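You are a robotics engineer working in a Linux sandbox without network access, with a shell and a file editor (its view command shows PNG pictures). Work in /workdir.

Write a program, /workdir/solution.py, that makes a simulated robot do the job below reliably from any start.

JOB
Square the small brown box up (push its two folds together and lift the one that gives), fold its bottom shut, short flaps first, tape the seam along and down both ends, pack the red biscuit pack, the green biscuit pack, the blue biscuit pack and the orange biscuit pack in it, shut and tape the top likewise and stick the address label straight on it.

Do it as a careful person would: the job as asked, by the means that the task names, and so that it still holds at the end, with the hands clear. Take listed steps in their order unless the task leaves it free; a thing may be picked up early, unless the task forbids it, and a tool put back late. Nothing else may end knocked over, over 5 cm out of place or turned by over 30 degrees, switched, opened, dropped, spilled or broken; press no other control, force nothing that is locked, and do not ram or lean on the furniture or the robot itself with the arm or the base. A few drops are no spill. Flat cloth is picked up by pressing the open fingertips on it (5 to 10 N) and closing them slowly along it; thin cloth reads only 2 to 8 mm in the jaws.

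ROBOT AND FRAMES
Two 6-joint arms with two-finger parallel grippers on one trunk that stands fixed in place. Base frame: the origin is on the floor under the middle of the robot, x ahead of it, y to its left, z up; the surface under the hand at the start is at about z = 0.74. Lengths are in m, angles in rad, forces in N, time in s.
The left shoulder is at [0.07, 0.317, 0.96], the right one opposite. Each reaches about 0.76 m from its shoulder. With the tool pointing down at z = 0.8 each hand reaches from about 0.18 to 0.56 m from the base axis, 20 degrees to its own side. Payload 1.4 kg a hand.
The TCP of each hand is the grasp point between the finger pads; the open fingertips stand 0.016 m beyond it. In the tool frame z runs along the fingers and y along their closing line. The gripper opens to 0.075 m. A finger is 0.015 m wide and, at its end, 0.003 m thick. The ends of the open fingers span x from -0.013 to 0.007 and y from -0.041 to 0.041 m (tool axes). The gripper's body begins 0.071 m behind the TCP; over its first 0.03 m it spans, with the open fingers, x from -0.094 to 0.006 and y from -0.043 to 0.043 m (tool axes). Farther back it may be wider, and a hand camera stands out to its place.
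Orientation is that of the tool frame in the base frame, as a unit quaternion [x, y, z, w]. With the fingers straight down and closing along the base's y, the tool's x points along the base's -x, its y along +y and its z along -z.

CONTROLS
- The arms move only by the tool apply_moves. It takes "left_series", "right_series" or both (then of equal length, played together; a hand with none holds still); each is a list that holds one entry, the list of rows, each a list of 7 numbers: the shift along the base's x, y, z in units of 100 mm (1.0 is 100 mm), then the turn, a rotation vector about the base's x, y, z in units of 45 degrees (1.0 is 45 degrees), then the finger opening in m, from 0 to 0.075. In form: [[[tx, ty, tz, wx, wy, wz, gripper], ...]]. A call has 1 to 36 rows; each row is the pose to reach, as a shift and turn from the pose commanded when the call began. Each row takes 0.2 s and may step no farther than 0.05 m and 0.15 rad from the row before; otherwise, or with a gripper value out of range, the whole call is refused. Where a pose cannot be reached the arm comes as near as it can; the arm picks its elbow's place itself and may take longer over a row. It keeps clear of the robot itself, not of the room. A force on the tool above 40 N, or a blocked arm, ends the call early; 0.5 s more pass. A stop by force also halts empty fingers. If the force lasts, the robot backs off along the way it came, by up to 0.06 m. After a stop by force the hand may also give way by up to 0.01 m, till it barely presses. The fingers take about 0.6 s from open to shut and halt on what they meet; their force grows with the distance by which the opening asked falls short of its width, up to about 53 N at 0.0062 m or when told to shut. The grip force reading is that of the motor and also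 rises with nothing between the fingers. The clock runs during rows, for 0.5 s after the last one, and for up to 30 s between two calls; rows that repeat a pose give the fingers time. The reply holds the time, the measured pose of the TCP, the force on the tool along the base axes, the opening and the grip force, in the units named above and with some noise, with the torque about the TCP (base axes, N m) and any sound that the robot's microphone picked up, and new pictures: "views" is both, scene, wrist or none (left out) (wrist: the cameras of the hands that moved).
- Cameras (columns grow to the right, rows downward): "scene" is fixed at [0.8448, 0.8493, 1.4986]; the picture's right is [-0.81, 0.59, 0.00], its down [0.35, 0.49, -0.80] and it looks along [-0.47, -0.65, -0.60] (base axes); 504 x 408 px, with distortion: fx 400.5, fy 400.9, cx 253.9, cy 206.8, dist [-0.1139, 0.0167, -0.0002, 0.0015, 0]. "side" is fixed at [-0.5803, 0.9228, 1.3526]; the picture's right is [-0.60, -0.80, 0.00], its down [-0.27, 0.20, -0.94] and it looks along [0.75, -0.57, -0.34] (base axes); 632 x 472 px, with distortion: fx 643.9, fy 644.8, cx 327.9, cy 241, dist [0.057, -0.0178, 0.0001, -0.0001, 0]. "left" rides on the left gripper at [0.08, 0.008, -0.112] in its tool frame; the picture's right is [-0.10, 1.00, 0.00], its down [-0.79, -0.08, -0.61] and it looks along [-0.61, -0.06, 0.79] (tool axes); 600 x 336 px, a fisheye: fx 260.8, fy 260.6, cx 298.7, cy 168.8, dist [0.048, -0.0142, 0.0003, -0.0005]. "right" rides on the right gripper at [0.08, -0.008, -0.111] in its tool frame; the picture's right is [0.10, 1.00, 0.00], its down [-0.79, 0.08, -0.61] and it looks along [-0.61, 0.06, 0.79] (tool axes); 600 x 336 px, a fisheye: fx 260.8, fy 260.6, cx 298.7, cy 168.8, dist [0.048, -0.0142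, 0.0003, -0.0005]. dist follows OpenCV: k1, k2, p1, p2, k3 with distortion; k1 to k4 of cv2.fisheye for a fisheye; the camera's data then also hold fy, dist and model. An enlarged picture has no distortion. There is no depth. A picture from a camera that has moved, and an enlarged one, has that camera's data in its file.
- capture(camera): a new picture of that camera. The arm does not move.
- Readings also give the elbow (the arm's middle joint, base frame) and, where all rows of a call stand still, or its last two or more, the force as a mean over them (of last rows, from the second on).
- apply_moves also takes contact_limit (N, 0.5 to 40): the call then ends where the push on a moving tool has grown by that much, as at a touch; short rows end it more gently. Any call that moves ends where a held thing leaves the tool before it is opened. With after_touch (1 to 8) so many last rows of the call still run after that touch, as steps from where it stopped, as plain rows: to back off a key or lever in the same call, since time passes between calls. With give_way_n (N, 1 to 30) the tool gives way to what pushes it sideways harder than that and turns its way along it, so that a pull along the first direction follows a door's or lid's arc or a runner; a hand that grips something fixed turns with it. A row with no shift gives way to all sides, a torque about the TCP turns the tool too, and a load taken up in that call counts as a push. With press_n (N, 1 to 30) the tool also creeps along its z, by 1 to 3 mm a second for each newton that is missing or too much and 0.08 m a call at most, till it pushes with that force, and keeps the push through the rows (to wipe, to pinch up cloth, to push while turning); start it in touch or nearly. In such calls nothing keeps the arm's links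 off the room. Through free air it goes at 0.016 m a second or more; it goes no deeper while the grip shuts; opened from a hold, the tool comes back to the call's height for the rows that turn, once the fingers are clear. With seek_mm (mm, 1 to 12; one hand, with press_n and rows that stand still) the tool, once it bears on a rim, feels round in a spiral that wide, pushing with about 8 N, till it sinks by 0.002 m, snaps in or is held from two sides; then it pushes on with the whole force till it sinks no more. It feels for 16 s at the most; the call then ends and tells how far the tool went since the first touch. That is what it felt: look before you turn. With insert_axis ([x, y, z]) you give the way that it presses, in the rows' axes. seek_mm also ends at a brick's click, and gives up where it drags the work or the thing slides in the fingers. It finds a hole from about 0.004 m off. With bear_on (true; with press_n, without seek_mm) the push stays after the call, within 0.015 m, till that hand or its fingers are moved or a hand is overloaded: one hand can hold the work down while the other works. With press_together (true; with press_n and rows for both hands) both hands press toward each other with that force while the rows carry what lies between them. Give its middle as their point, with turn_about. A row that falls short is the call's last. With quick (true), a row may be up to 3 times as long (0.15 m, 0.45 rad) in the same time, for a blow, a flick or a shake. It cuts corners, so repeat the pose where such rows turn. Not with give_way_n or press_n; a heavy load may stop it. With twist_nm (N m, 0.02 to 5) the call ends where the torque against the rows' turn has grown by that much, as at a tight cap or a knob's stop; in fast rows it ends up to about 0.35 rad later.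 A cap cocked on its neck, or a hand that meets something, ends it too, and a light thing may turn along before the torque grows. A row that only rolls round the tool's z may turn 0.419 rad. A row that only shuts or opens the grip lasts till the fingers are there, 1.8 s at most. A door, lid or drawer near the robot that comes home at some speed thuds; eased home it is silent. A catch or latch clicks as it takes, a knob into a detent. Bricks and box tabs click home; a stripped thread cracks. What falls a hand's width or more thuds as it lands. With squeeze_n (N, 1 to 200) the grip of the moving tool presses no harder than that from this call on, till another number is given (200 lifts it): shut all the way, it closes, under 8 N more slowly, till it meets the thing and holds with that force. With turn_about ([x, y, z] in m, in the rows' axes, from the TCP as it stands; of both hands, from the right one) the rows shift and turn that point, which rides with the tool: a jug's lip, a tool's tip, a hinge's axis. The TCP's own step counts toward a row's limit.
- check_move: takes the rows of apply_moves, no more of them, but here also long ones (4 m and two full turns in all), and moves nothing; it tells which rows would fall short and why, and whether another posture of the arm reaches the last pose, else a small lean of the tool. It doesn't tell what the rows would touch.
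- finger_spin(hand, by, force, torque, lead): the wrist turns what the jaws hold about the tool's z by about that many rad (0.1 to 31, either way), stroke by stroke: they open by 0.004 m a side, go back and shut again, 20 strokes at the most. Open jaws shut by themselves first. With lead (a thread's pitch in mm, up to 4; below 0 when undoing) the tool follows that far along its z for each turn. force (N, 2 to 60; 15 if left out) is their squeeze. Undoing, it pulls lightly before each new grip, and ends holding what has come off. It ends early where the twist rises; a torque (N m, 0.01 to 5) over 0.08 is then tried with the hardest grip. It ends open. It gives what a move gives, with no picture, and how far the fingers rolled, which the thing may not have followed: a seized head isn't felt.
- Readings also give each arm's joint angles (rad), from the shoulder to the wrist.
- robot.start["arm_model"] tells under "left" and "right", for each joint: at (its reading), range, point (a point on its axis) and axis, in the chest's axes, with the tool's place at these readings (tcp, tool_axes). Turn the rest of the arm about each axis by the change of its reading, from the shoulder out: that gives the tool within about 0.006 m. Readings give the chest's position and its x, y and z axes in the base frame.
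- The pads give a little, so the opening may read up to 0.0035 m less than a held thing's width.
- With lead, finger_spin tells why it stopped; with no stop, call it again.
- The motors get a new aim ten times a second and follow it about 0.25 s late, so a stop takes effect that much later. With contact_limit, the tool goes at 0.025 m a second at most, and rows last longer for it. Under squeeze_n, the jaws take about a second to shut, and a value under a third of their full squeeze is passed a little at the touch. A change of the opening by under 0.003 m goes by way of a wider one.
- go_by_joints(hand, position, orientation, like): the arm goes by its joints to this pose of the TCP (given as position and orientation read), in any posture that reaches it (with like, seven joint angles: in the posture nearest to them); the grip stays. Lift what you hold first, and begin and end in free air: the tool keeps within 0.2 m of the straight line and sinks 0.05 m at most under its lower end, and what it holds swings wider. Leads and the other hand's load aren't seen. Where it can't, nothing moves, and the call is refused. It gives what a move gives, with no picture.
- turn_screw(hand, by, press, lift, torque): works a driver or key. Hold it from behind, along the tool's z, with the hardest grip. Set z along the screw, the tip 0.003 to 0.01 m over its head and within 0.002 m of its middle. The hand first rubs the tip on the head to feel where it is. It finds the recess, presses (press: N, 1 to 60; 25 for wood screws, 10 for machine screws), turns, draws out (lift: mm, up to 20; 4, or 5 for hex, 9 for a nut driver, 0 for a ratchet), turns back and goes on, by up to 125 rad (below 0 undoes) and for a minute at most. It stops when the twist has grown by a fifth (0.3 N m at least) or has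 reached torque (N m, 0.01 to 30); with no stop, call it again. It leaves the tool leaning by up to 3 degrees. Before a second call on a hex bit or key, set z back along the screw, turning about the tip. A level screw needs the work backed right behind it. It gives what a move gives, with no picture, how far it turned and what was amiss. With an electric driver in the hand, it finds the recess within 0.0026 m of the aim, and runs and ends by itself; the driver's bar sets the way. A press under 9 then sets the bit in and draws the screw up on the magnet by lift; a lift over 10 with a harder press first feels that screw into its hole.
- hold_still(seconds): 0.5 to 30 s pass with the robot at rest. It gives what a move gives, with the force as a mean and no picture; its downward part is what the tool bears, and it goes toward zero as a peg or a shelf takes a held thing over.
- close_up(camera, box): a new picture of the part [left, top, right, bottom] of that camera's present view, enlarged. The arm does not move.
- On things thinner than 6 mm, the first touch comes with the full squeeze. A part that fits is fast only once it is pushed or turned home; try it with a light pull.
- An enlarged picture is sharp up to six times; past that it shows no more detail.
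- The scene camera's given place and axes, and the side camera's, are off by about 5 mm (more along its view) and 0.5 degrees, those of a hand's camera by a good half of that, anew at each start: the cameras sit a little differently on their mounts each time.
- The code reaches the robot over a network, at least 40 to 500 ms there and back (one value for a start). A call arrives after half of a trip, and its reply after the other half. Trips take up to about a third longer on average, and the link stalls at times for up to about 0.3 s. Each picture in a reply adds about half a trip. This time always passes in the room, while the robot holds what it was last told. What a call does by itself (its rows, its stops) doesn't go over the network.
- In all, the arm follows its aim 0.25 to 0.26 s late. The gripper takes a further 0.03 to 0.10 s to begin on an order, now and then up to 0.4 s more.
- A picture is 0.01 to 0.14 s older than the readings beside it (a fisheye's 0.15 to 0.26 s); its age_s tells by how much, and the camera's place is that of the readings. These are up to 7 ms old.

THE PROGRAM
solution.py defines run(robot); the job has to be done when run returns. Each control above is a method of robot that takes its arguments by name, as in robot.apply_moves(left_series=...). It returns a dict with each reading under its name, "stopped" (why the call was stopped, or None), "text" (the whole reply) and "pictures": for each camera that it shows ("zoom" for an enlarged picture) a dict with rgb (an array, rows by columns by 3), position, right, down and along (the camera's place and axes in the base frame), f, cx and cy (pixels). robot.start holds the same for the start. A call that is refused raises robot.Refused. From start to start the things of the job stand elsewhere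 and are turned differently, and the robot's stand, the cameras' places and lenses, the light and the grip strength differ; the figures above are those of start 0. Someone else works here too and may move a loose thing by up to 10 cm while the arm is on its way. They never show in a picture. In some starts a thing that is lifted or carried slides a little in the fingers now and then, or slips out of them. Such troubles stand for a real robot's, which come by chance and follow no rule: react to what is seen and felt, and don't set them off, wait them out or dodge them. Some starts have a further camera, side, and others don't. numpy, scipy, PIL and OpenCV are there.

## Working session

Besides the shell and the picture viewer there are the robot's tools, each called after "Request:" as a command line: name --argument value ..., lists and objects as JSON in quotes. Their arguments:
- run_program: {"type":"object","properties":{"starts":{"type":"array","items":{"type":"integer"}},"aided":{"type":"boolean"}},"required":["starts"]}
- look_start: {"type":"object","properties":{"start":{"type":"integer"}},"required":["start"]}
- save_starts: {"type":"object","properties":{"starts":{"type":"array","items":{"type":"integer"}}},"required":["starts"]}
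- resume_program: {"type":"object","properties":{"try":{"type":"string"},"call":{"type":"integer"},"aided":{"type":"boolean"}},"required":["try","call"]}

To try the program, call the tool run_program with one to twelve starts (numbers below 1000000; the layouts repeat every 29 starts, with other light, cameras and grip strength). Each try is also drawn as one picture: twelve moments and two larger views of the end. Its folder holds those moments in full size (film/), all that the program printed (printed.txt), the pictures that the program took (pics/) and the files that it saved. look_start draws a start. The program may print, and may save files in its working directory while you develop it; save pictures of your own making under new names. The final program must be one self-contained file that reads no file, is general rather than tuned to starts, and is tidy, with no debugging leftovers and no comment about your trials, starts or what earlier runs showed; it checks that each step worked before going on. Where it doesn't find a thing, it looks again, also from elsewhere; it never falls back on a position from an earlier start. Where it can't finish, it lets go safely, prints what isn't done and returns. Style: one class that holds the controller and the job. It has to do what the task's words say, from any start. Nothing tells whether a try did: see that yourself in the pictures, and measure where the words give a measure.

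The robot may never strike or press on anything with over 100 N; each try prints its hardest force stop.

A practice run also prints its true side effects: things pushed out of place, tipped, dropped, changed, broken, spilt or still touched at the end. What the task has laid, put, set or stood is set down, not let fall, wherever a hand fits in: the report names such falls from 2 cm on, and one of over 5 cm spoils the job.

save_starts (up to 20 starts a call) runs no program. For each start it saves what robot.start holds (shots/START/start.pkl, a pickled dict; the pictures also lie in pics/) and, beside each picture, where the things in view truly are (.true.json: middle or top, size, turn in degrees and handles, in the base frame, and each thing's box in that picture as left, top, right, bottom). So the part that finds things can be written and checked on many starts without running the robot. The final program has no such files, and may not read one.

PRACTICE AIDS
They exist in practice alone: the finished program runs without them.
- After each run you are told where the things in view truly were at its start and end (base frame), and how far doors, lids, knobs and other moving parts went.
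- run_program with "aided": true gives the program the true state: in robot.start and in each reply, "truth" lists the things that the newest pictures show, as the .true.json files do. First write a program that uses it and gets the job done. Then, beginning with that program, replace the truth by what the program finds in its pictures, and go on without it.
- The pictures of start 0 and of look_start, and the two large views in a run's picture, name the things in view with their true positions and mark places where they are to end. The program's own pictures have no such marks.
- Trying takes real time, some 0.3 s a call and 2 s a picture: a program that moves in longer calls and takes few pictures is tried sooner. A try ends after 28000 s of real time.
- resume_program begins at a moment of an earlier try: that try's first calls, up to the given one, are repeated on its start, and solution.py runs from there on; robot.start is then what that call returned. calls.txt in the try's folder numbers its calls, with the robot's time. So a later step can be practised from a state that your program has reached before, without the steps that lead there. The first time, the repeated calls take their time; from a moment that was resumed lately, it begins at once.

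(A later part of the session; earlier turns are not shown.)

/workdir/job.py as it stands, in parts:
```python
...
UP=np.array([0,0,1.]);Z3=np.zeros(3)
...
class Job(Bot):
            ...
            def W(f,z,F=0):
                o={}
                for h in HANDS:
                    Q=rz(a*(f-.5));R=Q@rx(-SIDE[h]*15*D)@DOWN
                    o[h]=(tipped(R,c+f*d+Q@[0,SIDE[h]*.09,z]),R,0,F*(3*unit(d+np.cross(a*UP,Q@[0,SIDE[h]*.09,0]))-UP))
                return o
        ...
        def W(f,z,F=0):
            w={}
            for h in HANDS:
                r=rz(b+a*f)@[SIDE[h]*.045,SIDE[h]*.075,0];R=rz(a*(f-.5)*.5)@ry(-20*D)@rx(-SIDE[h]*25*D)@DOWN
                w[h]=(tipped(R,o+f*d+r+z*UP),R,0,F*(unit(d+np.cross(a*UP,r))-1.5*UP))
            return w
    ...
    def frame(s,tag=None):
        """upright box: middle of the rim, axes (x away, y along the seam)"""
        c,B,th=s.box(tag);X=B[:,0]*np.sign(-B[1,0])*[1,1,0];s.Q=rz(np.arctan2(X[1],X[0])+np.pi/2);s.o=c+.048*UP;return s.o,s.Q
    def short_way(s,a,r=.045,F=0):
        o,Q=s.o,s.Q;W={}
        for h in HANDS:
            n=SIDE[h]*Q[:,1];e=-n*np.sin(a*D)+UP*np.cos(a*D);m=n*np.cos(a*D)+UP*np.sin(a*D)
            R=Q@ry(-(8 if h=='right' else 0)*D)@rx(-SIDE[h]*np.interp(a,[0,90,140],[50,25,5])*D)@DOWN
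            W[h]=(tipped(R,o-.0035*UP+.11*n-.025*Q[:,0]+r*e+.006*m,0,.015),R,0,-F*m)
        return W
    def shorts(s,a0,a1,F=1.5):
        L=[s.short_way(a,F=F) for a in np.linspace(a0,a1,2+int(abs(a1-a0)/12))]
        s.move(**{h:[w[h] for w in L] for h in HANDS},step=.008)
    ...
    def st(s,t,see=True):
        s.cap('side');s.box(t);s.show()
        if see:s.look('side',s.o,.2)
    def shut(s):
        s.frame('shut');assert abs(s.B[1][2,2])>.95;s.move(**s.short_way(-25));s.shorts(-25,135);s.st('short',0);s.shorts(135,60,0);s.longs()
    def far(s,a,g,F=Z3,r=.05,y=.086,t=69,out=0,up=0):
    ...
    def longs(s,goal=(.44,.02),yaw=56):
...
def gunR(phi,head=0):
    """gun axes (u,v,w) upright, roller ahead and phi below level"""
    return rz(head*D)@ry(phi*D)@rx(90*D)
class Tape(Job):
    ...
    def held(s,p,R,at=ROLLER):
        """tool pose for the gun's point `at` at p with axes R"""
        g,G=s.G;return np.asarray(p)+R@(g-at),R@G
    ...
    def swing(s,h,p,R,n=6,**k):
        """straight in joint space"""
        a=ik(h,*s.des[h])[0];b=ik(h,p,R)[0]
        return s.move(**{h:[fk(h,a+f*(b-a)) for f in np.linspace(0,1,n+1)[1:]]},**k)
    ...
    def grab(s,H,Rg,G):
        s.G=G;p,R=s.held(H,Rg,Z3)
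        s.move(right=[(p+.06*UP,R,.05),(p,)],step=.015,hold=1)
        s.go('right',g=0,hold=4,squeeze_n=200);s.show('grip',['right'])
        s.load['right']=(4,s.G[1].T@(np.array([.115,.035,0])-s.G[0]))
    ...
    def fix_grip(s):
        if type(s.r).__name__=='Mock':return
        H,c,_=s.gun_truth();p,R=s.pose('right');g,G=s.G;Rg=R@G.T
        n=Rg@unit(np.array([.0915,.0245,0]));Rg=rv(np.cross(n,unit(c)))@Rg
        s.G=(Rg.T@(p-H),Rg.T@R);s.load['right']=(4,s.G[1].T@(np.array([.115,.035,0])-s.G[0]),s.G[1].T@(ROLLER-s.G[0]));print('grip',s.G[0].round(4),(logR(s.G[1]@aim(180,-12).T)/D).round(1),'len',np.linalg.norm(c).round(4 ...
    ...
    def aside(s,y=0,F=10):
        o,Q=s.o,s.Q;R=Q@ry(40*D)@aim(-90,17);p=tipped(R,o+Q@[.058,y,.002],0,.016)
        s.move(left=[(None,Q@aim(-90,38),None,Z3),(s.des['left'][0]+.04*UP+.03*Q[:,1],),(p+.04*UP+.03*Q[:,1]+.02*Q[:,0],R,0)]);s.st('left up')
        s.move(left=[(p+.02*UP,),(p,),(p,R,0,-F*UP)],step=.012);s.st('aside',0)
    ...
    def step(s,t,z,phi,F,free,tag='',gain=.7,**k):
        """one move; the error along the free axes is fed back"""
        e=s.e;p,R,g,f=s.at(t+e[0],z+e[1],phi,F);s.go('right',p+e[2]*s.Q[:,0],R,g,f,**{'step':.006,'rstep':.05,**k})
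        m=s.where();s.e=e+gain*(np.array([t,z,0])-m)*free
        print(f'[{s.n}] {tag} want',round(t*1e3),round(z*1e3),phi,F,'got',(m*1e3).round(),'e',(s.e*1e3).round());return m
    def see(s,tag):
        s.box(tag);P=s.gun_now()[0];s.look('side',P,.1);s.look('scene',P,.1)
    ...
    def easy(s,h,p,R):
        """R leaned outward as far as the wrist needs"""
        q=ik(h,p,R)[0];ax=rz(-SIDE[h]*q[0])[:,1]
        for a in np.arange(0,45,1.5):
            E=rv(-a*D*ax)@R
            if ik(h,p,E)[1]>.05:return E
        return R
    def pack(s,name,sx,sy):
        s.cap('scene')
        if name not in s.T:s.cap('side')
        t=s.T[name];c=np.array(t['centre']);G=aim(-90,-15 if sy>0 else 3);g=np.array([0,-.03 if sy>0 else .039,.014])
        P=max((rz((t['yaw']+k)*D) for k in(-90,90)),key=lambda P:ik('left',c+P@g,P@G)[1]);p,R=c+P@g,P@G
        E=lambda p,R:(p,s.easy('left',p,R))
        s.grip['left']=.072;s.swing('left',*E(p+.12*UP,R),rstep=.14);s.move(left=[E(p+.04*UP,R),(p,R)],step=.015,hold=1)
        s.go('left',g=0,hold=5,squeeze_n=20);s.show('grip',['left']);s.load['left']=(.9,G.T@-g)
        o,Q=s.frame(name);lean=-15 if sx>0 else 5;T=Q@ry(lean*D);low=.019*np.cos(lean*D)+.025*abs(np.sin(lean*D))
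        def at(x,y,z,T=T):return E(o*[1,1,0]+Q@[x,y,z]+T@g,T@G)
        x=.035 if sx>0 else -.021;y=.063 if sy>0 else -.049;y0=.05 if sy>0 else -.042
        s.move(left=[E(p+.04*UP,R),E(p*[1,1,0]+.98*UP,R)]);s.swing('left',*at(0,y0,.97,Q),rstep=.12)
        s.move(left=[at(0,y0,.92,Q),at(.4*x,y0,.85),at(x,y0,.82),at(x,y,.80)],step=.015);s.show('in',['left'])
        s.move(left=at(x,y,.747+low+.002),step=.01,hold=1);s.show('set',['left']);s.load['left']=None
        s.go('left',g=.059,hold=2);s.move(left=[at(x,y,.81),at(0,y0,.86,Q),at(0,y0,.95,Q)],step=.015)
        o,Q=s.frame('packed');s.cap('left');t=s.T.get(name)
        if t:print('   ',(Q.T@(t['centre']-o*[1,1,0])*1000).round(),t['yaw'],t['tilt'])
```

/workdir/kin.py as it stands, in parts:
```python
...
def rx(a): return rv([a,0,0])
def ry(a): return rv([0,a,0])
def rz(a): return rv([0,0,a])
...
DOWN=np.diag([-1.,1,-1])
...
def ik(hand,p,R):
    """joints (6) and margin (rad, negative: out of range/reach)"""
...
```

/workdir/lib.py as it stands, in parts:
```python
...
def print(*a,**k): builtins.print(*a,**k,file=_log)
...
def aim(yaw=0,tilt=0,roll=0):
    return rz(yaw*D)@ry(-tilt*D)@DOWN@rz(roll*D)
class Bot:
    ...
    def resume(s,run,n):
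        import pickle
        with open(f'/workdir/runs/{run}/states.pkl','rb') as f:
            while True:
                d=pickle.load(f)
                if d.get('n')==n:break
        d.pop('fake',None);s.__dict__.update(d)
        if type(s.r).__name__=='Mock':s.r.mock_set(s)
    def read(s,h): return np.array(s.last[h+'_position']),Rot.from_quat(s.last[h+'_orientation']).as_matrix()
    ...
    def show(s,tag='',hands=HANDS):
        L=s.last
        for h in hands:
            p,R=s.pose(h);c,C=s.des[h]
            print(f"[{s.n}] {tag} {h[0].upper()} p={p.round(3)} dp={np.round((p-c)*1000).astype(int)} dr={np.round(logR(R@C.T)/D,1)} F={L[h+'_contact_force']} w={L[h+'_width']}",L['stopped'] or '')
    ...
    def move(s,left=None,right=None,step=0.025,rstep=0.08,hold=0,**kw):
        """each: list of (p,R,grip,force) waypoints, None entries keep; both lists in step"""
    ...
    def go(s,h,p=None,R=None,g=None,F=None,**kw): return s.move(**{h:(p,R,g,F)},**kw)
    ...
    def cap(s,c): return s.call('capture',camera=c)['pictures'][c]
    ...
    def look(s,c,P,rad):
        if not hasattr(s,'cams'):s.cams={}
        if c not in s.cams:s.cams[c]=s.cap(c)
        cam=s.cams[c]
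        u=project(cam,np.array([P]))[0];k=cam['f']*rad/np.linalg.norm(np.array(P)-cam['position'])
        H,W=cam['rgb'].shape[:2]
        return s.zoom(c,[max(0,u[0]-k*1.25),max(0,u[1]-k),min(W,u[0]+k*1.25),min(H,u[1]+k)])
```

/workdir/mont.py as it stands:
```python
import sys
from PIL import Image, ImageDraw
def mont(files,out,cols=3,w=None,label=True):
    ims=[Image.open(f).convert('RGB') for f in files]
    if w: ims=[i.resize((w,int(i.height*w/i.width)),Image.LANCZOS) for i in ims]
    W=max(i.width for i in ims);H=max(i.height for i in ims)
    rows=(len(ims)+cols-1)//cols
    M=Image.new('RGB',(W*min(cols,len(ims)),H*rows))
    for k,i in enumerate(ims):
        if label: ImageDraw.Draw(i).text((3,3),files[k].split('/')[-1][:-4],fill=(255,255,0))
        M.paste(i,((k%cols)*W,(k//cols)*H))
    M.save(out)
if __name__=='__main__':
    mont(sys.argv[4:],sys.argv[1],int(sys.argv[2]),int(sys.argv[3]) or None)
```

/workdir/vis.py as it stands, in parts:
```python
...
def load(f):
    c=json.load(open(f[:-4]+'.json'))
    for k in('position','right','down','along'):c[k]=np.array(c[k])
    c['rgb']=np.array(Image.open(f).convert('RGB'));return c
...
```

```bash
cd /workdir; cat solution.py; cat stroke045.py; cat runs/044_start3/solution.py; cat runs/047_start3/solution.py; cat mock.py; cat body.py; cat v.sh; cat packopt.py; sed -n 270,300p runs/047_start3/calls.txt
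```

```text
import sys,os
sys.path.insert(0,'/workdir')
from job import *
def run(robot):
    s=Tape(robot,3);s.resume('046_start3',247)
    s.spin((.43,.04),-5)
    s.tip([.43,.04,0],low=.015);s.look('scene',s.B[0],.25)
    s.tip([.40,.04,0],H=.052,off=.05);s.look('scene',s.B[0],.25)
    s.move(left=(s.des['left'][0]+.14*UP,),right=(s.des['right'][0]+.12*UP,));s.swing('right',[.35,-.25,.95],aim(0,15))
    for n,a,b in(('red',1,1),('green',1,-1),('blue',-1,1),('orange',-1,-1)):s.pack(n+' biscuit pack',a,b)
import sys,os
sys.path.insert(0,'/workdir')
from job import *
def run(robot):
    s=Tape(robot,3);s.resume('044_start3',188);mock=type(robot).__name__=='Mock'
    s.e=np.array([.009,0,-.002]);s.step(.04,.014,90,(0,-8),(0,0,1));s.aside()
    for t,a in((.07,85),(.1,80),(.14,65),(.18,50),(.21,42),(.222,42)):s.step(t,.014,a,(0,-5),(1,0,1),'top')
    s.see('end');t=.227
    for i in range(8):
        m=s.step(t,.014,42,(0,-2.5),(0,0,1),'corner');t+=.005
        if m[1]<.004:break
    s.e[0]=0
    for z in(-.005,-.02,-.035,-.048):s.step(.239,z,42,(-4.5,0),(0,1,1),'down')
    s.see('down')
    for a in(52,62,72):s.step(.239,-.048,a,(-4.5,0),(0,1,1),'cut')
    s.see('cut');s.step(.28,-.048,72,(0,0),(0,0,0),'off');s.see('off')
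import sys,os
sys.path.insert(0,'/workdir')
from job import *
def run(robot):
    s=Tape(robot,3);s.resume('042_start3',172);mock=type(robot).__name__=='Mock'
    s.load['right']=(*s.load['right'][:2],s.G[1].T@(ROLLER-s.G[0]))
    for z in(-.045,-.035,-.02,-.008,-.002):s.step(-.012,z,92,(5,0),(0,1,1),'wall')
    z=0
    for i in range(8):
        m=s.step(-.012,z,92,(2.5,0),(0,0,1),'corner');z+=.005
        if m[0]>-.006:break
    s.e[1]=0;s.step(.005,.014,90,(0,-5),(1,0,1),'on');s.see('on')
    for t in(.02,.045,.07):m=s.step(t,.014,90,(0,-6),(1,0,1),'top')
    s.see('top')
    if m[1]<0 and not mock:return
    s.step(.07,.014,90,(0,-8),(0,0,1));s.aside()
    for t,a in((.1,80),(.14,65),(.18,50),(.21,42),(.222,42)):s.step(t,.014,a,(0,-5),(1,0,1),'top')
    s.see('end');t=.227
    for i in range(8):
        m=s.step(t,.014,42,(0,-2.5),(0,0,1),'corner');t+=.005
        if m[1]<.004:break
    s.e[0]=0
    for z in(-.005,-.02,-.035,-.048):s.step(.239,z,42,(-4.5,0),(0,1,1),'down')
    s.see('down')
    for a in(52,62,72):s.step(.239,-.048,a,(-4.5,0),(0,1,1),'cut')
    s.see('cut');s.step(.28,-.048,72,(0,0),(0,0,0),'off');s.see('off')
import sys,os
sys.path.insert(0,'/workdir')
from job import *
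def run(robot):
    s=Tape(robot,3);s.resume('046_start3',247)
    s.spin((.43,.04),-5)
    s.tip([.43,.04,0],low=.015);s.look('scene',s.B[0],.25)
    s.tip([.40,.04,0],H=.052,off=.05);s.look('scene',s.B[0],.25)
    s.move(left=(s.des['left'][0]+.14*UP,),right=(s.des['right'][0]+.12*UP,));s.swing('right',[.35,-.25,.95],aim(0,15))
    for n,a,b in(('red',1,1),('green',1,-1),('blue',-1,1),('orange',-1,-1)):s.pack(n+' biscuit pack',a,b)
"""dry run of solution.py: perfect tracking, frozen truth.  usage: mock.py start"""
import sys,os,pickle,json,runpy,numpy as np,shutil
sys.path.insert(0,'/workdir')
from kin import *
class Mock:
    class Refused(Exception):pass
    def __init__(s,n):
        s.start=pickle.load(open(f'/workdir/shots/{n}/start.pkl','rb'));s.truth={}
        for c in ('scene','side','left','right'):
            f=f'/workdir/shots/{n}/pics/000_{c}.true.json'
            if os.path.exists(f): s.truth.update({t['name']:t for t in json.load(open(f))['things']})
        s.truth.setdefault('red tape gun',{'name':'red tape gun','centre':[0.454,-0.273,0.777],'yaw':5,'handles':[[0.362,-0.298,0.777]]})
        s.start['truth']=list(s.truth.values());s.t=0
        s.cmd={h:(np.array(s.start[h+'_position']),Rot.from_quat(s.start[h+'_orientation']).as_matrix()) for h in SIDE};s.w={h:.075 for h in SIDE}
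    def mock_set(s,b):
        s.cmd=dict(b.cmd);s.truth.update(b.T)
    def rep(s,pics=()):
        r=dict(time=s.t,stopped=None,text='time',truth=list(s.truth.values()),pictures={})
        for h in SIDE:
            p,R=s.cmd[h];r.update({h+'_position':p.tolist(),h+'_orientation':Rot.from_matrix(R).as_quat().tolist(),h+'_contact_force':[0,0,0],h+'_ft_torque':[0,0,0],h+'_width':s.w[h],h+'_finger_force':0,h+'_joint angles':np.insert(ik(h,p,R)[0],2,0).tolist()})
        for c in pics:r['pictures'][c]=s.start['pictures'].get(c,s.start['pictures']['scene'])
        return r
    def apply_moves(s,left_series=None,right_series=None,views=None,**k):
        for h,ser in (('left',left_series),('right',right_series)):
            if ser:
                c,C=s.cmd[h];a=np.array(ser[0]);assert 1<=len(a)<=36
                s.cmd[h]=(c+a[-1,:3]/10,rv(a[-1,3:6]*np.pi/4)@C);s.w[h]=a[-1,6];n=len(a)
        s.t+=.2*n+.5
        return s.rep({'both':('scene','left','right'),'scene':('scene',),'wrist':('left','right')}.get(views,()))
    def go_by_joints(s,hand,position,orientation,**k): s.cmd[hand]=(np.array(position),Rot.from_quat(orientation).as_matrix());return s.rep()
    def capture(s,camera): return s.rep([camera])
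    def close_up(s,camera,box): return s.rep(['zoom'])
    def hold_still(s,seconds): s.t+=seconds;return s.rep()
shutil.rmtree('/tmp/mock',ignore_errors=True);os.makedirs('/tmp/mock');os.chdir('/tmp/mock')
m=Mock(int(sys.argv[1]));runpy.run_path('/workdir/'+(sys.argv[2] if len(sys.argv)>2 else 'solution.py'))['run'](m)
L=open('log.txt').read().split('\n')
for i,l in enumerate(L):
    if '!!' in l:print(l,'| before:',next((x[:40] for x in L[i+1:] if '!!' not in x),''))
print('mock ok, time',round(m.t))
"""rough sphere model of an arm, the hand and the held gun (dry runs only)"""
from kin import *
def chain(a,b,r0,r1,n):return [(*(np.array(a)+f*(np.array(b)-np.array(a))),r0+f*(r1-r0)) for f in np.linspace(0,1,n)]
def hand(w):
    S=[]
    for s in(-1,1):
        y=lambda t:s*(w/2+t)
        S+=chain((.002,y(.002),.013),(-.003,y(.011),-.05),.003,.011,6)+chain((-.02,y(.005),-.015),(-.085,y(.011),-.052),.005,.011,6)+chain((-.02,y(.011),-.05),(-.06,y(.011),-.05),.011,.011,3)
    for y in(-.03,0,.03):S+=chain((-.008,y,-.084),(-.081,y,-.084),.014,.014,5)
    S+=chain((-.044,0,-.115),(-.044,0,-.166),.032,.034,3)+chain((0,0,-.118),(.07,0,-.118),.007,.007,5)+[(.087,0,-.118,.018)]
    return np.array(S)
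GUN=np.array(chain((-.05,0,0),(.06,0,0),.018,.018,6)+[(.131,.05,w,.05) for w in(-.005,.005)]+[(.24,0,w,.012) for w in(-.015,0,.015)]+chain((.08,0,-.02),(.22,0,-.02),.015,.012,6))
def spheres(h,q,w,G=None):
    p,R,j2,el,j5,j6=fk(h,q,True);H=hand(w);H[:,:3]=p+H[:,:3]@R.T
    u=(el-j2)/.264;f=(j5-el)/.252;n=np.cross(np.cross(u,f),f);n/=np.linalg.norm(n)+1e-9
    P=(j6-j5)/.0739;ax=np.cross(P,np.cross(u,f));ax/=np.linalg.norm(ax)+1e-9
    A=np.array(chain(j2,el,.045,.04,7)+chain(el-.05*n,j5,.04,.034,8)+chain(j5,j6,.034,.034,3)+[(*(j6+.06*ax),.032)])
    out={'hand':H,'arm':A}
    if G is not None:
        g=GUN.copy();g[:,:3]=p+(g[:,:3]-G[0])@(R@G[1].T).T;out['gun']=g
    return out
def gap(A,B):return (np.linalg.norm(A[:,None,:3]-B[None,:,:3],axis=2)-A[:,None,3]-B[None,:,3]).min()
def clearance(q,w,G=None):
    L=spheres('left',q['left'],w['left']);Rr=spheres('right',q['right'],w['right'],G)
    o=[(gap(a,b),f'L{i}-R{j}') for i,a in L.items() for j,b in Rr.items()]
    mast=np.array(chain((-.04,0,.9),(-.04,0,1.5),.03,.03,21))
    for n,S in(('L',L),('R',Rr)):
        for i,a in S.items():
            o+=[(gap(a,mast),n+i+'-mast')]
            if i!='arm':o+=[((np.maximum(a[:,0]-.14,a[:,2]-.875)-a[:,3]).min(),n+i+'-slab')]
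    return min(o)
#!/bin/bash
r=$(ls -d /workdir/runs/* | tail -1); echo $r
cat $r/log.txt 2>/dev/null | cut -c1-260; tail -5 $r/printed.txt
rm -f /workdir/pics/a.png
f=$(ls $r/pics/*${1}*.png 2>/dev/null| tail -${4:-12}); [ -n "$f" ] && python3 /workdir/mont.py /workdir/pics/a.png ${2:-4} ${3:-420} $f
from kin import *
import body,itertools
UP=np.array([0,0,1.])
def aim(yaw=0,tilt=0,roll=0): return rz(yaw*D)@ry(-tilt*D)@DOWN@rz(roll*D)
def clear(S,o,Q):
    L=(S[:,:3]-o)@Q;r=S[:,3];up=np.maximum(S[:,2]-.918,0);out={}
    for n,ax,half,oth in(('x',0,.075,.11),('y',1,.11,.075)):
        for sg in(1,-1):
            d=np.sqrt((L[:,ax]*sg-half)**2+up**2+np.maximum(abs(L[:,1-ax])-oth,0)**2)-r
            d=np.where((up==0)&(L[:,ax]*sg>half),-(L[:,ax]*sg-half)-r,d);i=d.argmin();out[('+' if sg>0 else '-')+n]=int(d[i]*1000)
    return out
for yaw in(0,-12,-25):
  for o in(np.array([.39,.06,0]),):
    Q=rz(yaw*D)
    for sx,sy,th,off,lean,x,y in((1,1,-6,-.041,-15,.035,.06),(1,-1,3,.039,-15,.035,-.049),(-1,1,-6,-.041,2,-.02,.06),(-1,1,-6,-.041,6,-.02,.06),(-1,-1,3,.039,2,-.02,-.049),(-1,-1,3,.039,6,-.02,-.049),(-1,-1,8,.036,6,-.02,-.049)):
        T=Q@ry(lean*D);g=np.array([0,off,.02]);low=.019*np.cos(lean*D)+.025*abs(np.sin(lean*D))
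        p=o+Q@[x,y,.747+low]+T@g;q,m=ik('left',p,T@aim(-90,th));S=body.spheres('left',q,.055)
        print(yaw,(sx,sy,th,lean),round(m,2),'hand',clear(S['hand'],o,Q),'arm',clear(S['arm'],o,Q))
270 357.2 s close_up
271 357.3 s capture
272 359.2 s apply_moves
273 361.4 s apply_moves
274 363.2 s apply_moves
275 363.4 s capture
276 365.3 s apply_moves
277 365.4 s capture
278 367.4 s apply_moves
279 367.6 s capture
280 368.9 s apply_moves
281 369.1 s capture
282 371.1 s apply_moves
283 371.2 s capture
284 373.3 s apply_moves
285 373.5 s capture
286 373.6 s close_up
287 375.6 s apply_moves
288 379.8 s apply_moves
289 379.9 s capture
290 384.2 s apply_moves
291 386.9 s apply_moves
292 389.9 s apply_moves
293 390.0 s capture
294 392.5 s apply_moves
295 398.4 s apply_moves
296 400.0 s apply_moves
297 403.5 s apply_moves
298 404.9 s apply_moves
299 406.2 s apply_moves
300 409.6 s apply_moves
```

View /workdir/start0/pics/000_scene.png

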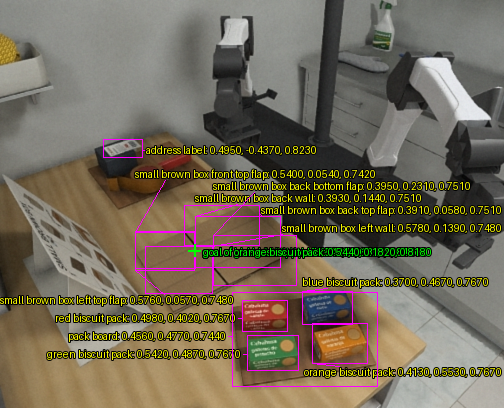

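```bash
cd /workdir; python3 - <<'E'
import re
t=open('job.py').read()
i=t.index('    def pack(s,name,sx,sy):')
t=t[:i]+'''    def pack(s,name,sx,sy):
        s.cap('scene')
        if name not in s.T:s.cap('side')
        t=s.T[name];c=np.array(t['centre']);G=aim(-90,-6 if sy>0 else 3);g=np.array([0,-.041 if sy>0 else .039,.018])
        P=max((rz((t['yaw']+k)*D) for k in(-90,90)),key=lambda P:ik('left',c+P@g,P@G)[1]);p,R=c+P@g,P@G
        E=lambda p,R:(p,s.easy('left',p,R))
        s.grip['left']=.072;s.swing('left',*E(p+.12*UP,R),rstep=.14);s.move(left=[E(p+.04*UP,R),(p,R)],step=.015,hold=1)
        s.go('left',g=0,hold=5,squeeze_n=25);s.show('grip',['left']);s.load['left']=(.9,G.T@-g)
        o,Q=s.frame(name);lean=-15 if sx>0 else 3;T=Q@ry(lean*D);low=.019*np.cos(lean*D)+.025*abs(np.sin(lean*D))
        def at(x,y,z,T=T):return E(o*[1,1,0]+Q@[x,y,z]+T@g,T@G)
        x=.035 if sx>0 else -.021;y=.06 if sy>0 else -.049;y0=.045 if sy>0 else -.042
        s.move(left=[E(p+.04*UP,R),E(p*[1,1,0]+.98*UP,R)]);s.swing('left',*at(0,y0,.97,Q),rstep=.12);s.rel(name,'over')
        s.move(left=[at(0,y0,.92,Q),at(.4*x,y0,.85),at(x,y0,.82),at(x,y,.80)],step=.015);s.show('in',['left']);s.rel(name,'in')
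        s.move(left=at(x,y,.747+low+.002),step=.01,hold=1);s.show('set',['left']);s.load['left']=None;s.rel(name,'set');s.look('scene',o,.18)
        s.go('left',g=.059,hold=2);s.move(left=[at(x,y-.004*sy,.81),at(.3*x,y0,.87,Q@ry(lean*.5*D)),at(0,y0,.95,Q)],step=.015)
        s.rel(name,'packed')
    def rel(s,name,tag):
        o,Q=s.o,s.Q;s.frame();o2,Q2=s.o,s.Q;s.o,s.Q=o,Q
        if name not in s.T:s.cap('left')
        t=s.T.get(name)
        if t:print('   ',tag,(Q2.T@(t['centre']-o2*[1,1,0])*1000).round(),t['yaw'],t['tilt'],'box',o2.round(3),np.round(np.arctan2(Q2[1,0],Q2[0,0])/D,1))
'''
open('job.py','w').write(t)
E
cat > solution.py <<'E'
import sys,os
sys.path.insert(0,'/workdir')
from job import *
def run(robot):
    s=Tape(robot,3);s.resume('047_start3',288)
    for n,a,b in(('red',1,1),('green',1,-1),('blue',-1,1),('orange',-1,-1)):s.pack(n+' biscuit pack',a,b)
E
python3 mock.py 3
```

```text
mock ok, time 113
```

Request:
resume_program --try "047_start3" --call 288 --aided true

```text
start 3: the program ran to its end; ended at 510 s after 70 calls; force stops 0; side effects: none; picture: runs/048_start3/film.png
truly, at the start (base frame, m): small brown box middle [0.419, 0.136, 0.742], turned -91.0 degrees; red biscuit pack middle [0.389, 0.399, 0.767], turned 106.0 degrees; small brown box inside top [0.376, 0.136, 0.818], turned -91.0 degrees; green biscuit pack middle [0.478, 0.433, 0.767], turned 109.0 degrees; blue biscuit pack middle [0.338, 0.533, 0.767], turned 112.0 degrees; orange biscuit pack middle [0.427, 0.567, 0.767], turned 115.0 degrees; address label middle [0.5, -0.435, 0.823], turned -90.0 degrees; small brown box back bottom flap middle [0.331, -0.014, 0.751], turned to 0.0 degrees (shut 90.0, open 0.0); small brown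 box front bottom flap middle [0.332, 0.136, 0.742], turned to 0.1 degrees (shut 90.0, open 0.0); small brown box left bottom flap middle [0.336, 0.171, 0.748], turned to 0.0 degrees (shut 90.0, open 0.0); small brown box back wall middle [0.417, -0.014, 0.751], turned to 178.0 degrees (shut 90.0, open 0.0); small brown box left wall middle [0.419, 0.171, 0.748], turned to 2.0 degrees (shut 90.0, open 0.0); small brown box back top flap middle [0.504, -0.015, 0.751], turned to 0.0 degrees (shut 90.0, open 0.0); small brown box front top flap middle [0.505, 0.135, 0.742], turned to 0.1 degrees (shut 90.0, open 0.0); small brown box left top flap middle [0.501, 0.17, 0.748], turned to 0.0 degrees (shut 90.0, open 0.0); pack board middle [0.408, 0.483, 0.744], turned 21.0 degrees
truly, at the end (base frame, m): small brown box middle [0.481, 0.037, 0.79], turned -89.0 degrees; red biscuit pack middle [0.447, 0.088, 0.766], turned -88.0 degrees; green biscuit pack middle [0.443, -0.021, 0.766], turned 85.0 degrees; blue biscuit pack middle [0.387, 0.082, 0.766], turned -91.0 degrees; orange biscuit pack middle [0.386, -0.021, 0.766], turned -89.0 degrees; address label middle [0.5, -0.435, 0.823], turned -90.0 degrees; small brown box back top flap middle [0.328, 0.039, 0.876], turned to 0.9 degrees (shut 90.0, open 0.0); small brown box front top flap middle [0.482, 0.037, 0.876], turned to -0.8 degrees (shut 90.0, open 0.0); small brown box right top flap middle [0.405, -0.074, 0.872], turned to -0.1 degrees (shut 90.0, open 0.0); small brown box left top flap middle [0.403, 0.149, 0.872], turned to 1.5 degrees (shut 90.0, open 0.0); red tape gun middle [0.378, -0.325, 0.777], turned 78.0 degrees; small brown box back wall middle [0.327, 0.039, 0.79], turned to 88.7 degrees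 (shut 90.0, open 0.0); small brown box right wall middle [0.405, -0.074, 0.79], turned to 91.3 degrees (shut 90.0, open 0.0); small brown box left wall middle [0.403, 0.15, 0.79], turned to 91.3 degrees (shut 90.0, open 0.0); small brown box front bottom flap middle [0.443, 0.037, 0.742], turned to 90.0 degrees (shut 90.0, open 0.0); small brown box back bottom flap middle [0.366, 0.04, 0.742], turned to 90.0 degrees (shut 90.0, open 0.0)
truly, parts that move: small brown box back bottom flap turns from 90 (shut) to 0 (open) degrees: 0 at the start, 0 to 90.2 on the way, 90 at the end; small brown box front bottom flap turns from 90 (shut) to 0 (open) degrees: 0.1 at the start, 0.1 to 90.2 on the way, 90 at the end; small brown box left bottom flap turns from 90 (shut) to 0 (open) degrees: 0 at the start, 0 to 89.9 on the way, 89.7 at the end; small brown box back wall turns from 90 (shut) to 0 (open) degrees: 178 at the start, 88.7 to 178 on the way, 88.7 at the end; small brown box left wall turns from 90 (shut) to 0 (open) degrees: 2 at the start, 2 to 91.3 on the way, 91.3 at the end; small brown box back top flap turns from 90 (shut) to 0 (open) degrees: 0 at the start, 0 to 1 on the way, 0.9 at the end; small brown box front top flap turns from 90 (shut) to 0 (open) degrees: 0.1 at the start, -2.5 to 0.8 on the way, -0.8 at the end; small brown box left top flap turns from 90 (shut) to 0 (open) degrees: 0 at the start, 0 to 3.7 on the way, 1.5 at the end
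```

```bash
cd /workdir; ./v.sh zoom 4 420 4
```

```text
/workdir/runs/048_start3
[292] grip L p=[0.374 0.441 0.781] dp=[-3  3 -4] dr=[0.5 0.2 1.1] F=[-0.9, 0.8, 3.6] w=0.0492 
[293] red biscuit pack: c=[0.404 0.039 0.79 ] X=[ 0.01 -1.    0.  ] Z=[ 0. -0. -1.] th=91.3 Bt=1 Lt=2 Rb=90 Rt=0
    over [  4.  33. 969.] -92.0 11 box [0.404 0.038 0.838] 0.4
[298] in L p=[0.431 0.059 0.816] dp=[-3  1 -1] dr=[ 0.2  0.7 -0.4] F=[3.0, -4.9, -1.2] w=0.0492 
    in [ 35.  50. 800.] -92.0 15 box [0.404 0.038 0.838] 0.4
[300] set L p=[0.434 0.055 0.79 ] dp=[ 0 -3 -1] dr=[-0.4  0.2 -0.7] F=[0.4, 0.2, 1.4] w=0.0492 
    set [ 37.  48. 775.] -92.0 15 box [0.404 0.038 0.838] 0.4
    packed [ 40.  47. 766.] -92.0 0 box [0.404 0.038 0.838] 0.4
[310] grip L p=[0.466 0.471 0.783] dp=[ 1  1 -2] dr=[-0.2 -0.5 -0.6] F=[-0.3, 0.6, 3.4] w=0.049 
[311] green biscuit pack: c=[0.404 0.039 0.79 ] X=[ 0.01 -1.   -0.  ] Z=[ 0.  0. -1.] th=91.3 Bt=1 Ft=-1 Rb=90 Rt=0
    over [  5. -37. 972.] 90.0 5 box [0.404 0.038 0.838] 0.4
[315] in L p=[0.435 0.028 0.824] dp=[0 0 6] dr=[-0.5  0.1  0.3] F=[-5.9, 6.6, 2.0] w=0.049 
    in [ 37. -40. 806.] 90.0 15 box [0.404 0.039 0.838] 0.4
[317] set L p=[0.436 0.026 0.818] dp=[ 2 -3 27] dr=[-0.5 -1.6  0.5] F=[-1.5, -0.7, 11.9] w=0.0492 
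    set [ 40. -44. 800.] 93.0 18 box [0.404 0.039 0.838] 0.4
    packed [ 36. -55. 784.] 94.0 23 box [0.404 0.038 0.838] 0.4
[327] grip L p=[0.321 0.571 0.781] dp=[-2  0 -4] dr=[-0.1 -0.5  1.3] F=[-0.7, -0.3, 2.4] w=0.0492 
[328] blue biscuit pack: c=[0.404 0.039 0.79 ] X=[ 0.01 -1.   -0.  ] Z=[ 0.  0. -1.] th=91.3 Bt=1 Ft=-1 Rb=90 Rt=0
    over [  1.  27. 972.] -92.0 11 box [0.404 0.038 0.838] 0.4
[333] in L p=[0.381 0.058 0.813] dp=[-3  1 -5] dr=[ 0.3  1.  -0.2] F=[5.4, -6.7, -1.5] w=0.0492 
    in [-18.  46. 797.] -91.0 3 box [0.404 0.038 0.838] 0.4
[335] set L p=[0.384 0.057 0.786] dp=[ 0 -1 -1] dr=[-0.6  0.1 -0.4] F=[-0.6, -1.2, 2.7] w=0.0492 
    set [-17.  44. 772.] -91.0 3 box [0.404 0.038 0.838] 0.4
    packed [-17.  44. 766.] -91.0 0 box [0.404 0.038 0.838] 0.4
[345] grip L p=[0.442 0.533 0.783] dp=[-1  1 -2] dr=[-0.2 -0.6  0.9] F=[-1.2, -0.2, 3.5] w=0.049 
[346] orange biscuit pack: c=[0.404 0.039 0.79 ] X=[ 0.01 -1.   -0.  ] Z=[ 0.  0. -1.] th=91.3 Bt=1 Ft=-1 Rb=90 Rt=-0
    over [  1. -58. 977.] -89.0 7 box [0.404 0.038 0.838] 0.4
[351] in L p=[0.381 0.029 0.817] dp=[-3  0 -1] dr=[-0.3  0.5  0.5] F=[0.4, 0.4, 2.3] w=0.049 
    in [-19. -59. 801.] -88.0 3 box [0.404 0.038 0.838] 0.5
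[353] set L p=[0.382 0.028 0.799] dp=[-2  0 12] dr=[0.1 0.  0.8] F=[2.5, -1.4, 7.8] w=0.049 
    set [-18. -59. 784.] -88.0 2 box [0.404 0.038 0.838] 0.5
    packed [-19. -59. 766.] -89.0 0 box [0.404 0.038 0.838] 0.5
```

View /workdir/pics/a.png

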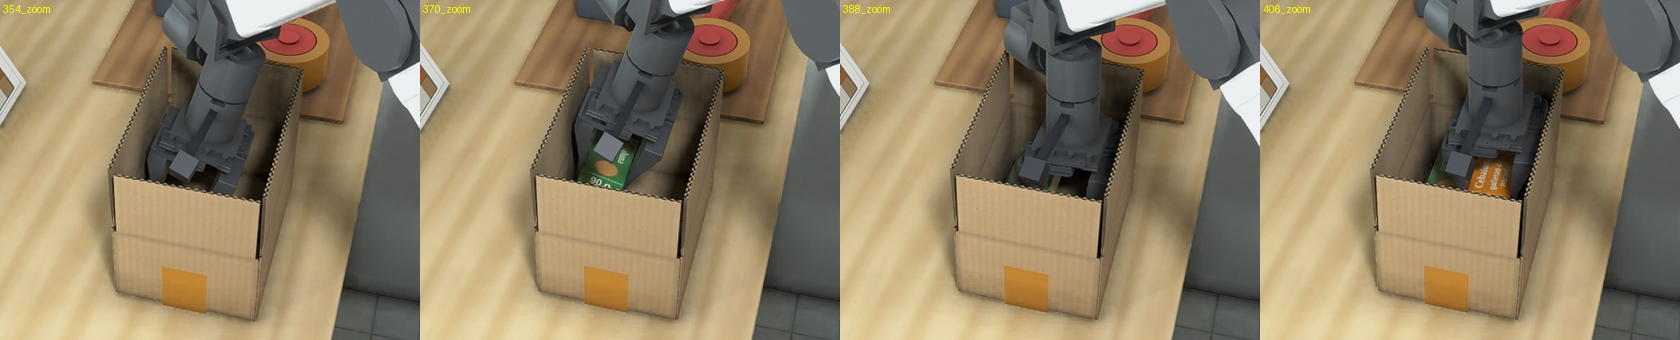

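```bash
cd /workdir
python3 - <<'E'
t=open('job.py').read()
t=t.replace("def shut(s):\n        s.frame('shut');assert abs(s.B[1][2,2])>.95;s.move(**s.short_way(-25));s.shorts(-25,135);s.st('short',0);s.shorts(135,60,0);s.longs()",
"def shut(s,over=135):\n        s.frame('shut');assert abs(s.B[1][2,2])>.95;W=s.short_way(-25);s.move(**{h:(w[0]+.06*UP,s.easy(h,w[0]+.06*UP,w[1]),0) for h,w in W.items()});s.move(**W);s.shorts(-25,over);s.st('short',0);s.shorts(over,60,0);s.longs()")
t+='''    def fetch(s):
        H,Rg=s.park
        s.G=(np.array([.04,0,-.006]),aim(180,-12));p,R=s.held(H,Rg,Z3);s.swing('right',p+.08*UP,R,rstep=.14)
        s.grab(H,Rg,s.G)
        s.go('right',p+.1*UP,step=.015);s.fix_grip()
        s.swing('right',*s.held([.5,-.25,.9],gunR(80,-50)),n=8);s.fix_grip()
    def stroke(s):
        mock=type(s.r).__name__=='Mock';s.frame('stroke');s.e=np.zeros(3)
        s.move(right=[s.at(-.06,.0,92)]);s.step(-.04,-.045,95,(0,0),(1,1,1),'ready');s.step(-.03,-.045,95,(0,0),(1,1,1),'ready');s.see('ready');s.e[0]=0
        for z in(-.045,-.045,-.035,-.02,-.008,-.002):s.step(-.012,z,92,(5,0),(0,1,1),'wall')
        z=0
        for i in range(8):
            m=s.step(-.012,z,92,(2.5,0),(0,0,1),'corner');z+=.005
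            if m[0]>-.006:break
        s.e[1]=0;s.step(.005,.014,90,(0,-5),(1,0,1),'on');s.see('on')
        for t in(.02,.04):m=s.step(t,.014,90,(0,-6),(1,0,1),'top')
        s.step(.04,.014,90,(0,-8),(0,0,1));s.aside()
        for t,a in((.07,85),(.1,80),(.14,65),(.18,50),(.21,42),(.222,42)):s.step(t,.014,a,(0,-5),(1,0,1),'top')
        s.see('end');t=.227
        for i in range(8):
            m=s.step(t,.014,42,(0,-2.5),(0,0,1),'corner');t+=.005
            if m[1]<.004:break
        s.e[0]=0
        for z in(-.005,-.02,-.035,-.048):s.step(.239,z,42,(-4.5,0),(0,1,1),'down')
        s.see('down')
        for a in(52,62,72):s.step(.239,-.048,a,(-4.5,0),(0,1,1),'cut')
        s.see('cut');s.step(.28,-.048,72,(0,0),(0,0,0),'off');s.see('off')
'''
open('job.py','w').write(t)
E
cat > solution.py <<'E'
import sys,os
sys.path.insert(0,'/workdir')
from job import *
def run(robot):
    s=Tape(robot,3);s.resume('048_start3',358)
    s.move(left=(s.des['left'][0]+[0,.1,.03],));s.swing('left',[.37,.25,.98],s.easy('left',[.37,.25,.98],rx(-50*D)@DOWN))
    s.shut(130)
E
tail -2 runs/048_start3/calls.txt; python3 mock.py 3; grep -n "ready\|roll(" runs/042_start3/solution.py
```

```text
357 509.7 s apply_moves
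358 509.8 s capture
  !! near cmd 0.022 Lhand-Rhand row 8/15 | before: [383] 43: c=[0.41 0.02 0.79] X=[ 0.47 -0
  !! margin left -0.259 [  29.   38.  168. -102.   74.  -66.] row 6/7 [0.39 0.12 0.86] | before: [388] turned: c=[0.44 0.02 0.79] X=[ 0.8
  !! margin left -0.329 [  33.   37.  168. -107.   83.  -63.] row 2/13 [0.39 0.11 0.86] | before: [388] turned: c=[0.44 0.02 0.79] X=[ 0.8
  !! margin left -0.037 [ 53.  33. 157. -90. 125. -55.] row 0/10 [0.38 0.1  0.86] | before: [392] near 30: c=[0.44 0.02 0.79] X=[ 0.
  !! margin left -0.037 [ 54.  34. 157. -88. 121. -54.] row 0/10 [0.38 0.1  0.86] | before: [395] near 90: c=[0.44 0.02 0.79] X=[ 0.
  !! near cmd 0.016 Lhand-Rhand row 16/19 | before: [404] both: c=[0.44 0.02 0.79] X=[ 0.83 
  !! near cmd 0.015 Lhand-Rhand row 7/12 | before: [404] both: c=[0.44 0.02 0.79] X=[ 0.83 
  !! near 0.013 Lhand-Rhand row 7/12 | before: [404] both: c=[0.44 0.02 0.79] X=[ 0.83 
mock ok, time 79
7:    s.roll('ready',[(-.06,.02,90),(-.04,-.045,95)],step=.02)
8:    s.roll('wall',[(-.012,-.045,95),(-.012,-.045,95,(3,0))])
9:    s.roll('up',[(-.012,-.04,95,(3,3)),(-.012,-.015,95,(3,3))])
10:    s.roll('up',[(-.012,0,95,(2,3)),(-.008,.012,95,(2,1)),(0,.018,95,(3,-2))])
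11:    s.roll('on',[(.01,.0155,95,(3,-5)),(.03,.0155,95,(3,-5))])
```

Request:
resume_program --try "048_start3" --call 358 --aided true

```text
start 3: the program ran to its end; ended at 601 s after 52 calls; force stops 0; side effects: order carton back top is still touched; order carton front top is still touched; picture: runs/049_start3/film.png
truly, at the start (base frame, m): small brown box middle [0.419, 0.136, 0.742], turned -91.0 degrees; red biscuit pack middle [0.389, 0.399, 0.767], turned 106.0 degrees; small brown box inside top [0.376, 0.136, 0.818], turned -91.0 degrees; green biscuit pack middle [0.478, 0.433, 0.767], turned 109.0 degrees; blue biscuit pack middle [0.338, 0.533, 0.767], turned 112.0 degrees; orange biscuit pack middle [0.427, 0.567, 0.767], turned 115.0 degrees; address label middle [0.5, -0.435, 0.823], turned -90.0 degrees; small brown box back bottom flap middle [0.331, -0.014, 0.751], turned to 0.0 degrees (shut 90.0, open 0.0); small brown box front bottom flap middle [0.332, 0.136, 0.742], turned to 0.1 degrees (shut 90.0, open 0.0); small brown box left bottom flap middle [0.336, 0.171, 0.748], turned to 0.0 degrees (shut 90.0, open 0.0); small brown box back wall middle [0.417, -0.014, 0.751], turned to 178.0 degrees (shut 90.0, open 0.0); small brown box left wall middle [0.419, 0.171, 0.748], turned to 2.0 degrees (shut 90.0, open 0.0); small brown box back top flap middle [0.504, -0.015, 0.751], turned to 0.0 degrees (shut 90.0, open 0.0); small brown box front top flap middle [0.505, 0.135, 0.742], turned to 0.1 degrees (shut 90.0, open 0.0); small brown box left top flap middle [0.501, 0.17, 0.748], turned to 0.0 degrees (shut 90.0, open 0.0); pack board middle [0.408, 0.483, 0.744], turned 21.0 degrees
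truly, at the end (base frame, m): small brown box middle [0.483, 0.124, 0.79], turned -23.0 degrees; red biscuit pack middle [0.423, 0.114, 0.766], turned -21.0 degrees; green biscuit pack middle [0.521, 0.065, 0.766], turned 152.0 degrees; address label middle [0.5, -0.435, 0.823], turned -90.0 degrees; small brown box left top flap middle [0.383, 0.083, 0.834], turned to 90.0 degrees (shut 90.0, open 0.0); small brown box back top flap middle [0.435, 0.019, 0.838], turned to 90.3 degrees (shut 90.0, open 0.0); small brown box front top flap middle [0.468, 0.089, 0.838], turned to 90.3 degrees (shut 90.0, open 0.0); small brown box back wall middle [0.42, -0.016, 0.79], turned to 88.9 degrees (shut 90.0, open 0.0); small brown box left wall middle [0.349, 0.098, 0.79], turned to 91.1 degrees (shut 90.0, open 0.0); small brown box right top flap middle [0.519, 0.026, 0.834], turned to 90.0 degrees (shut 90.0, open 0.0); small brown box left bottom flap middle [0.383, 0.083, 0.745], turned to 89.7 degrees (shut 90.0, open 0.0); small brown box back bottom flap middle [0.435, 0.019, 0.742], turned to 90.0 degrees (shut 90.0, open 0.0); small brown box front bottom flap middle [0.468, 0.089, 0.742], turned to 90.0 degrees (shut 90.0, open 0.0); small brown box right bottom flap middle [0.519, 0.026, 0.745], turned to 89.7 degrees (shut 90.0, open 0.0); small brown box right wall middle [0.554, 0.01, 0.79], turned to 91.1 degrees (shut 90.0, open 0.0); red tape gun middle [0.378, -0.325, 0.777], turned 78.0 degrees
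truly, parts that move: small brown box back bottom flap turns from 90 (shut) to 0 (open) degrees: 0 at the start, 0 to 90.1 on the way, 90 at the end; small brown box front bottom flap turns from 90 (shut) to 0 (open) degrees: 0.1 at the start, 0.1 to 90 on the way, 90 at the end; small brown box left bottom flap turns from 90 (shut) to 0 (open) degrees: 0 at the start, 0 to 89.8 on the way, 89.7 at the end; small brown box back wall turns from 90 (shut) to 0 (open) degrees: 178 at the start, 88.7 to 178 on the way, 88.9 at the end; small brown box left wall turns from 90 (shut) to 0 (open) degrees: 2 at the start, 2 to 91.3 on the way, 91.1 at the end; small brown box back top flap turns from 90 (shut) to 0 (open) degrees: 0 at the start, -1.7 to 90.3 on the way, 90.3 at the end; small brown box front top flap turns from 90 (shut) to 0 (open) degrees: 0.1 at the start, -2.2 to 90.3 on the way, 90.3 at the end; small brown box left top flap turns from 90 (shut) to 0 (open) degrees: 0 at the start, 0 to 117.6 on the way, 90 at the end
```

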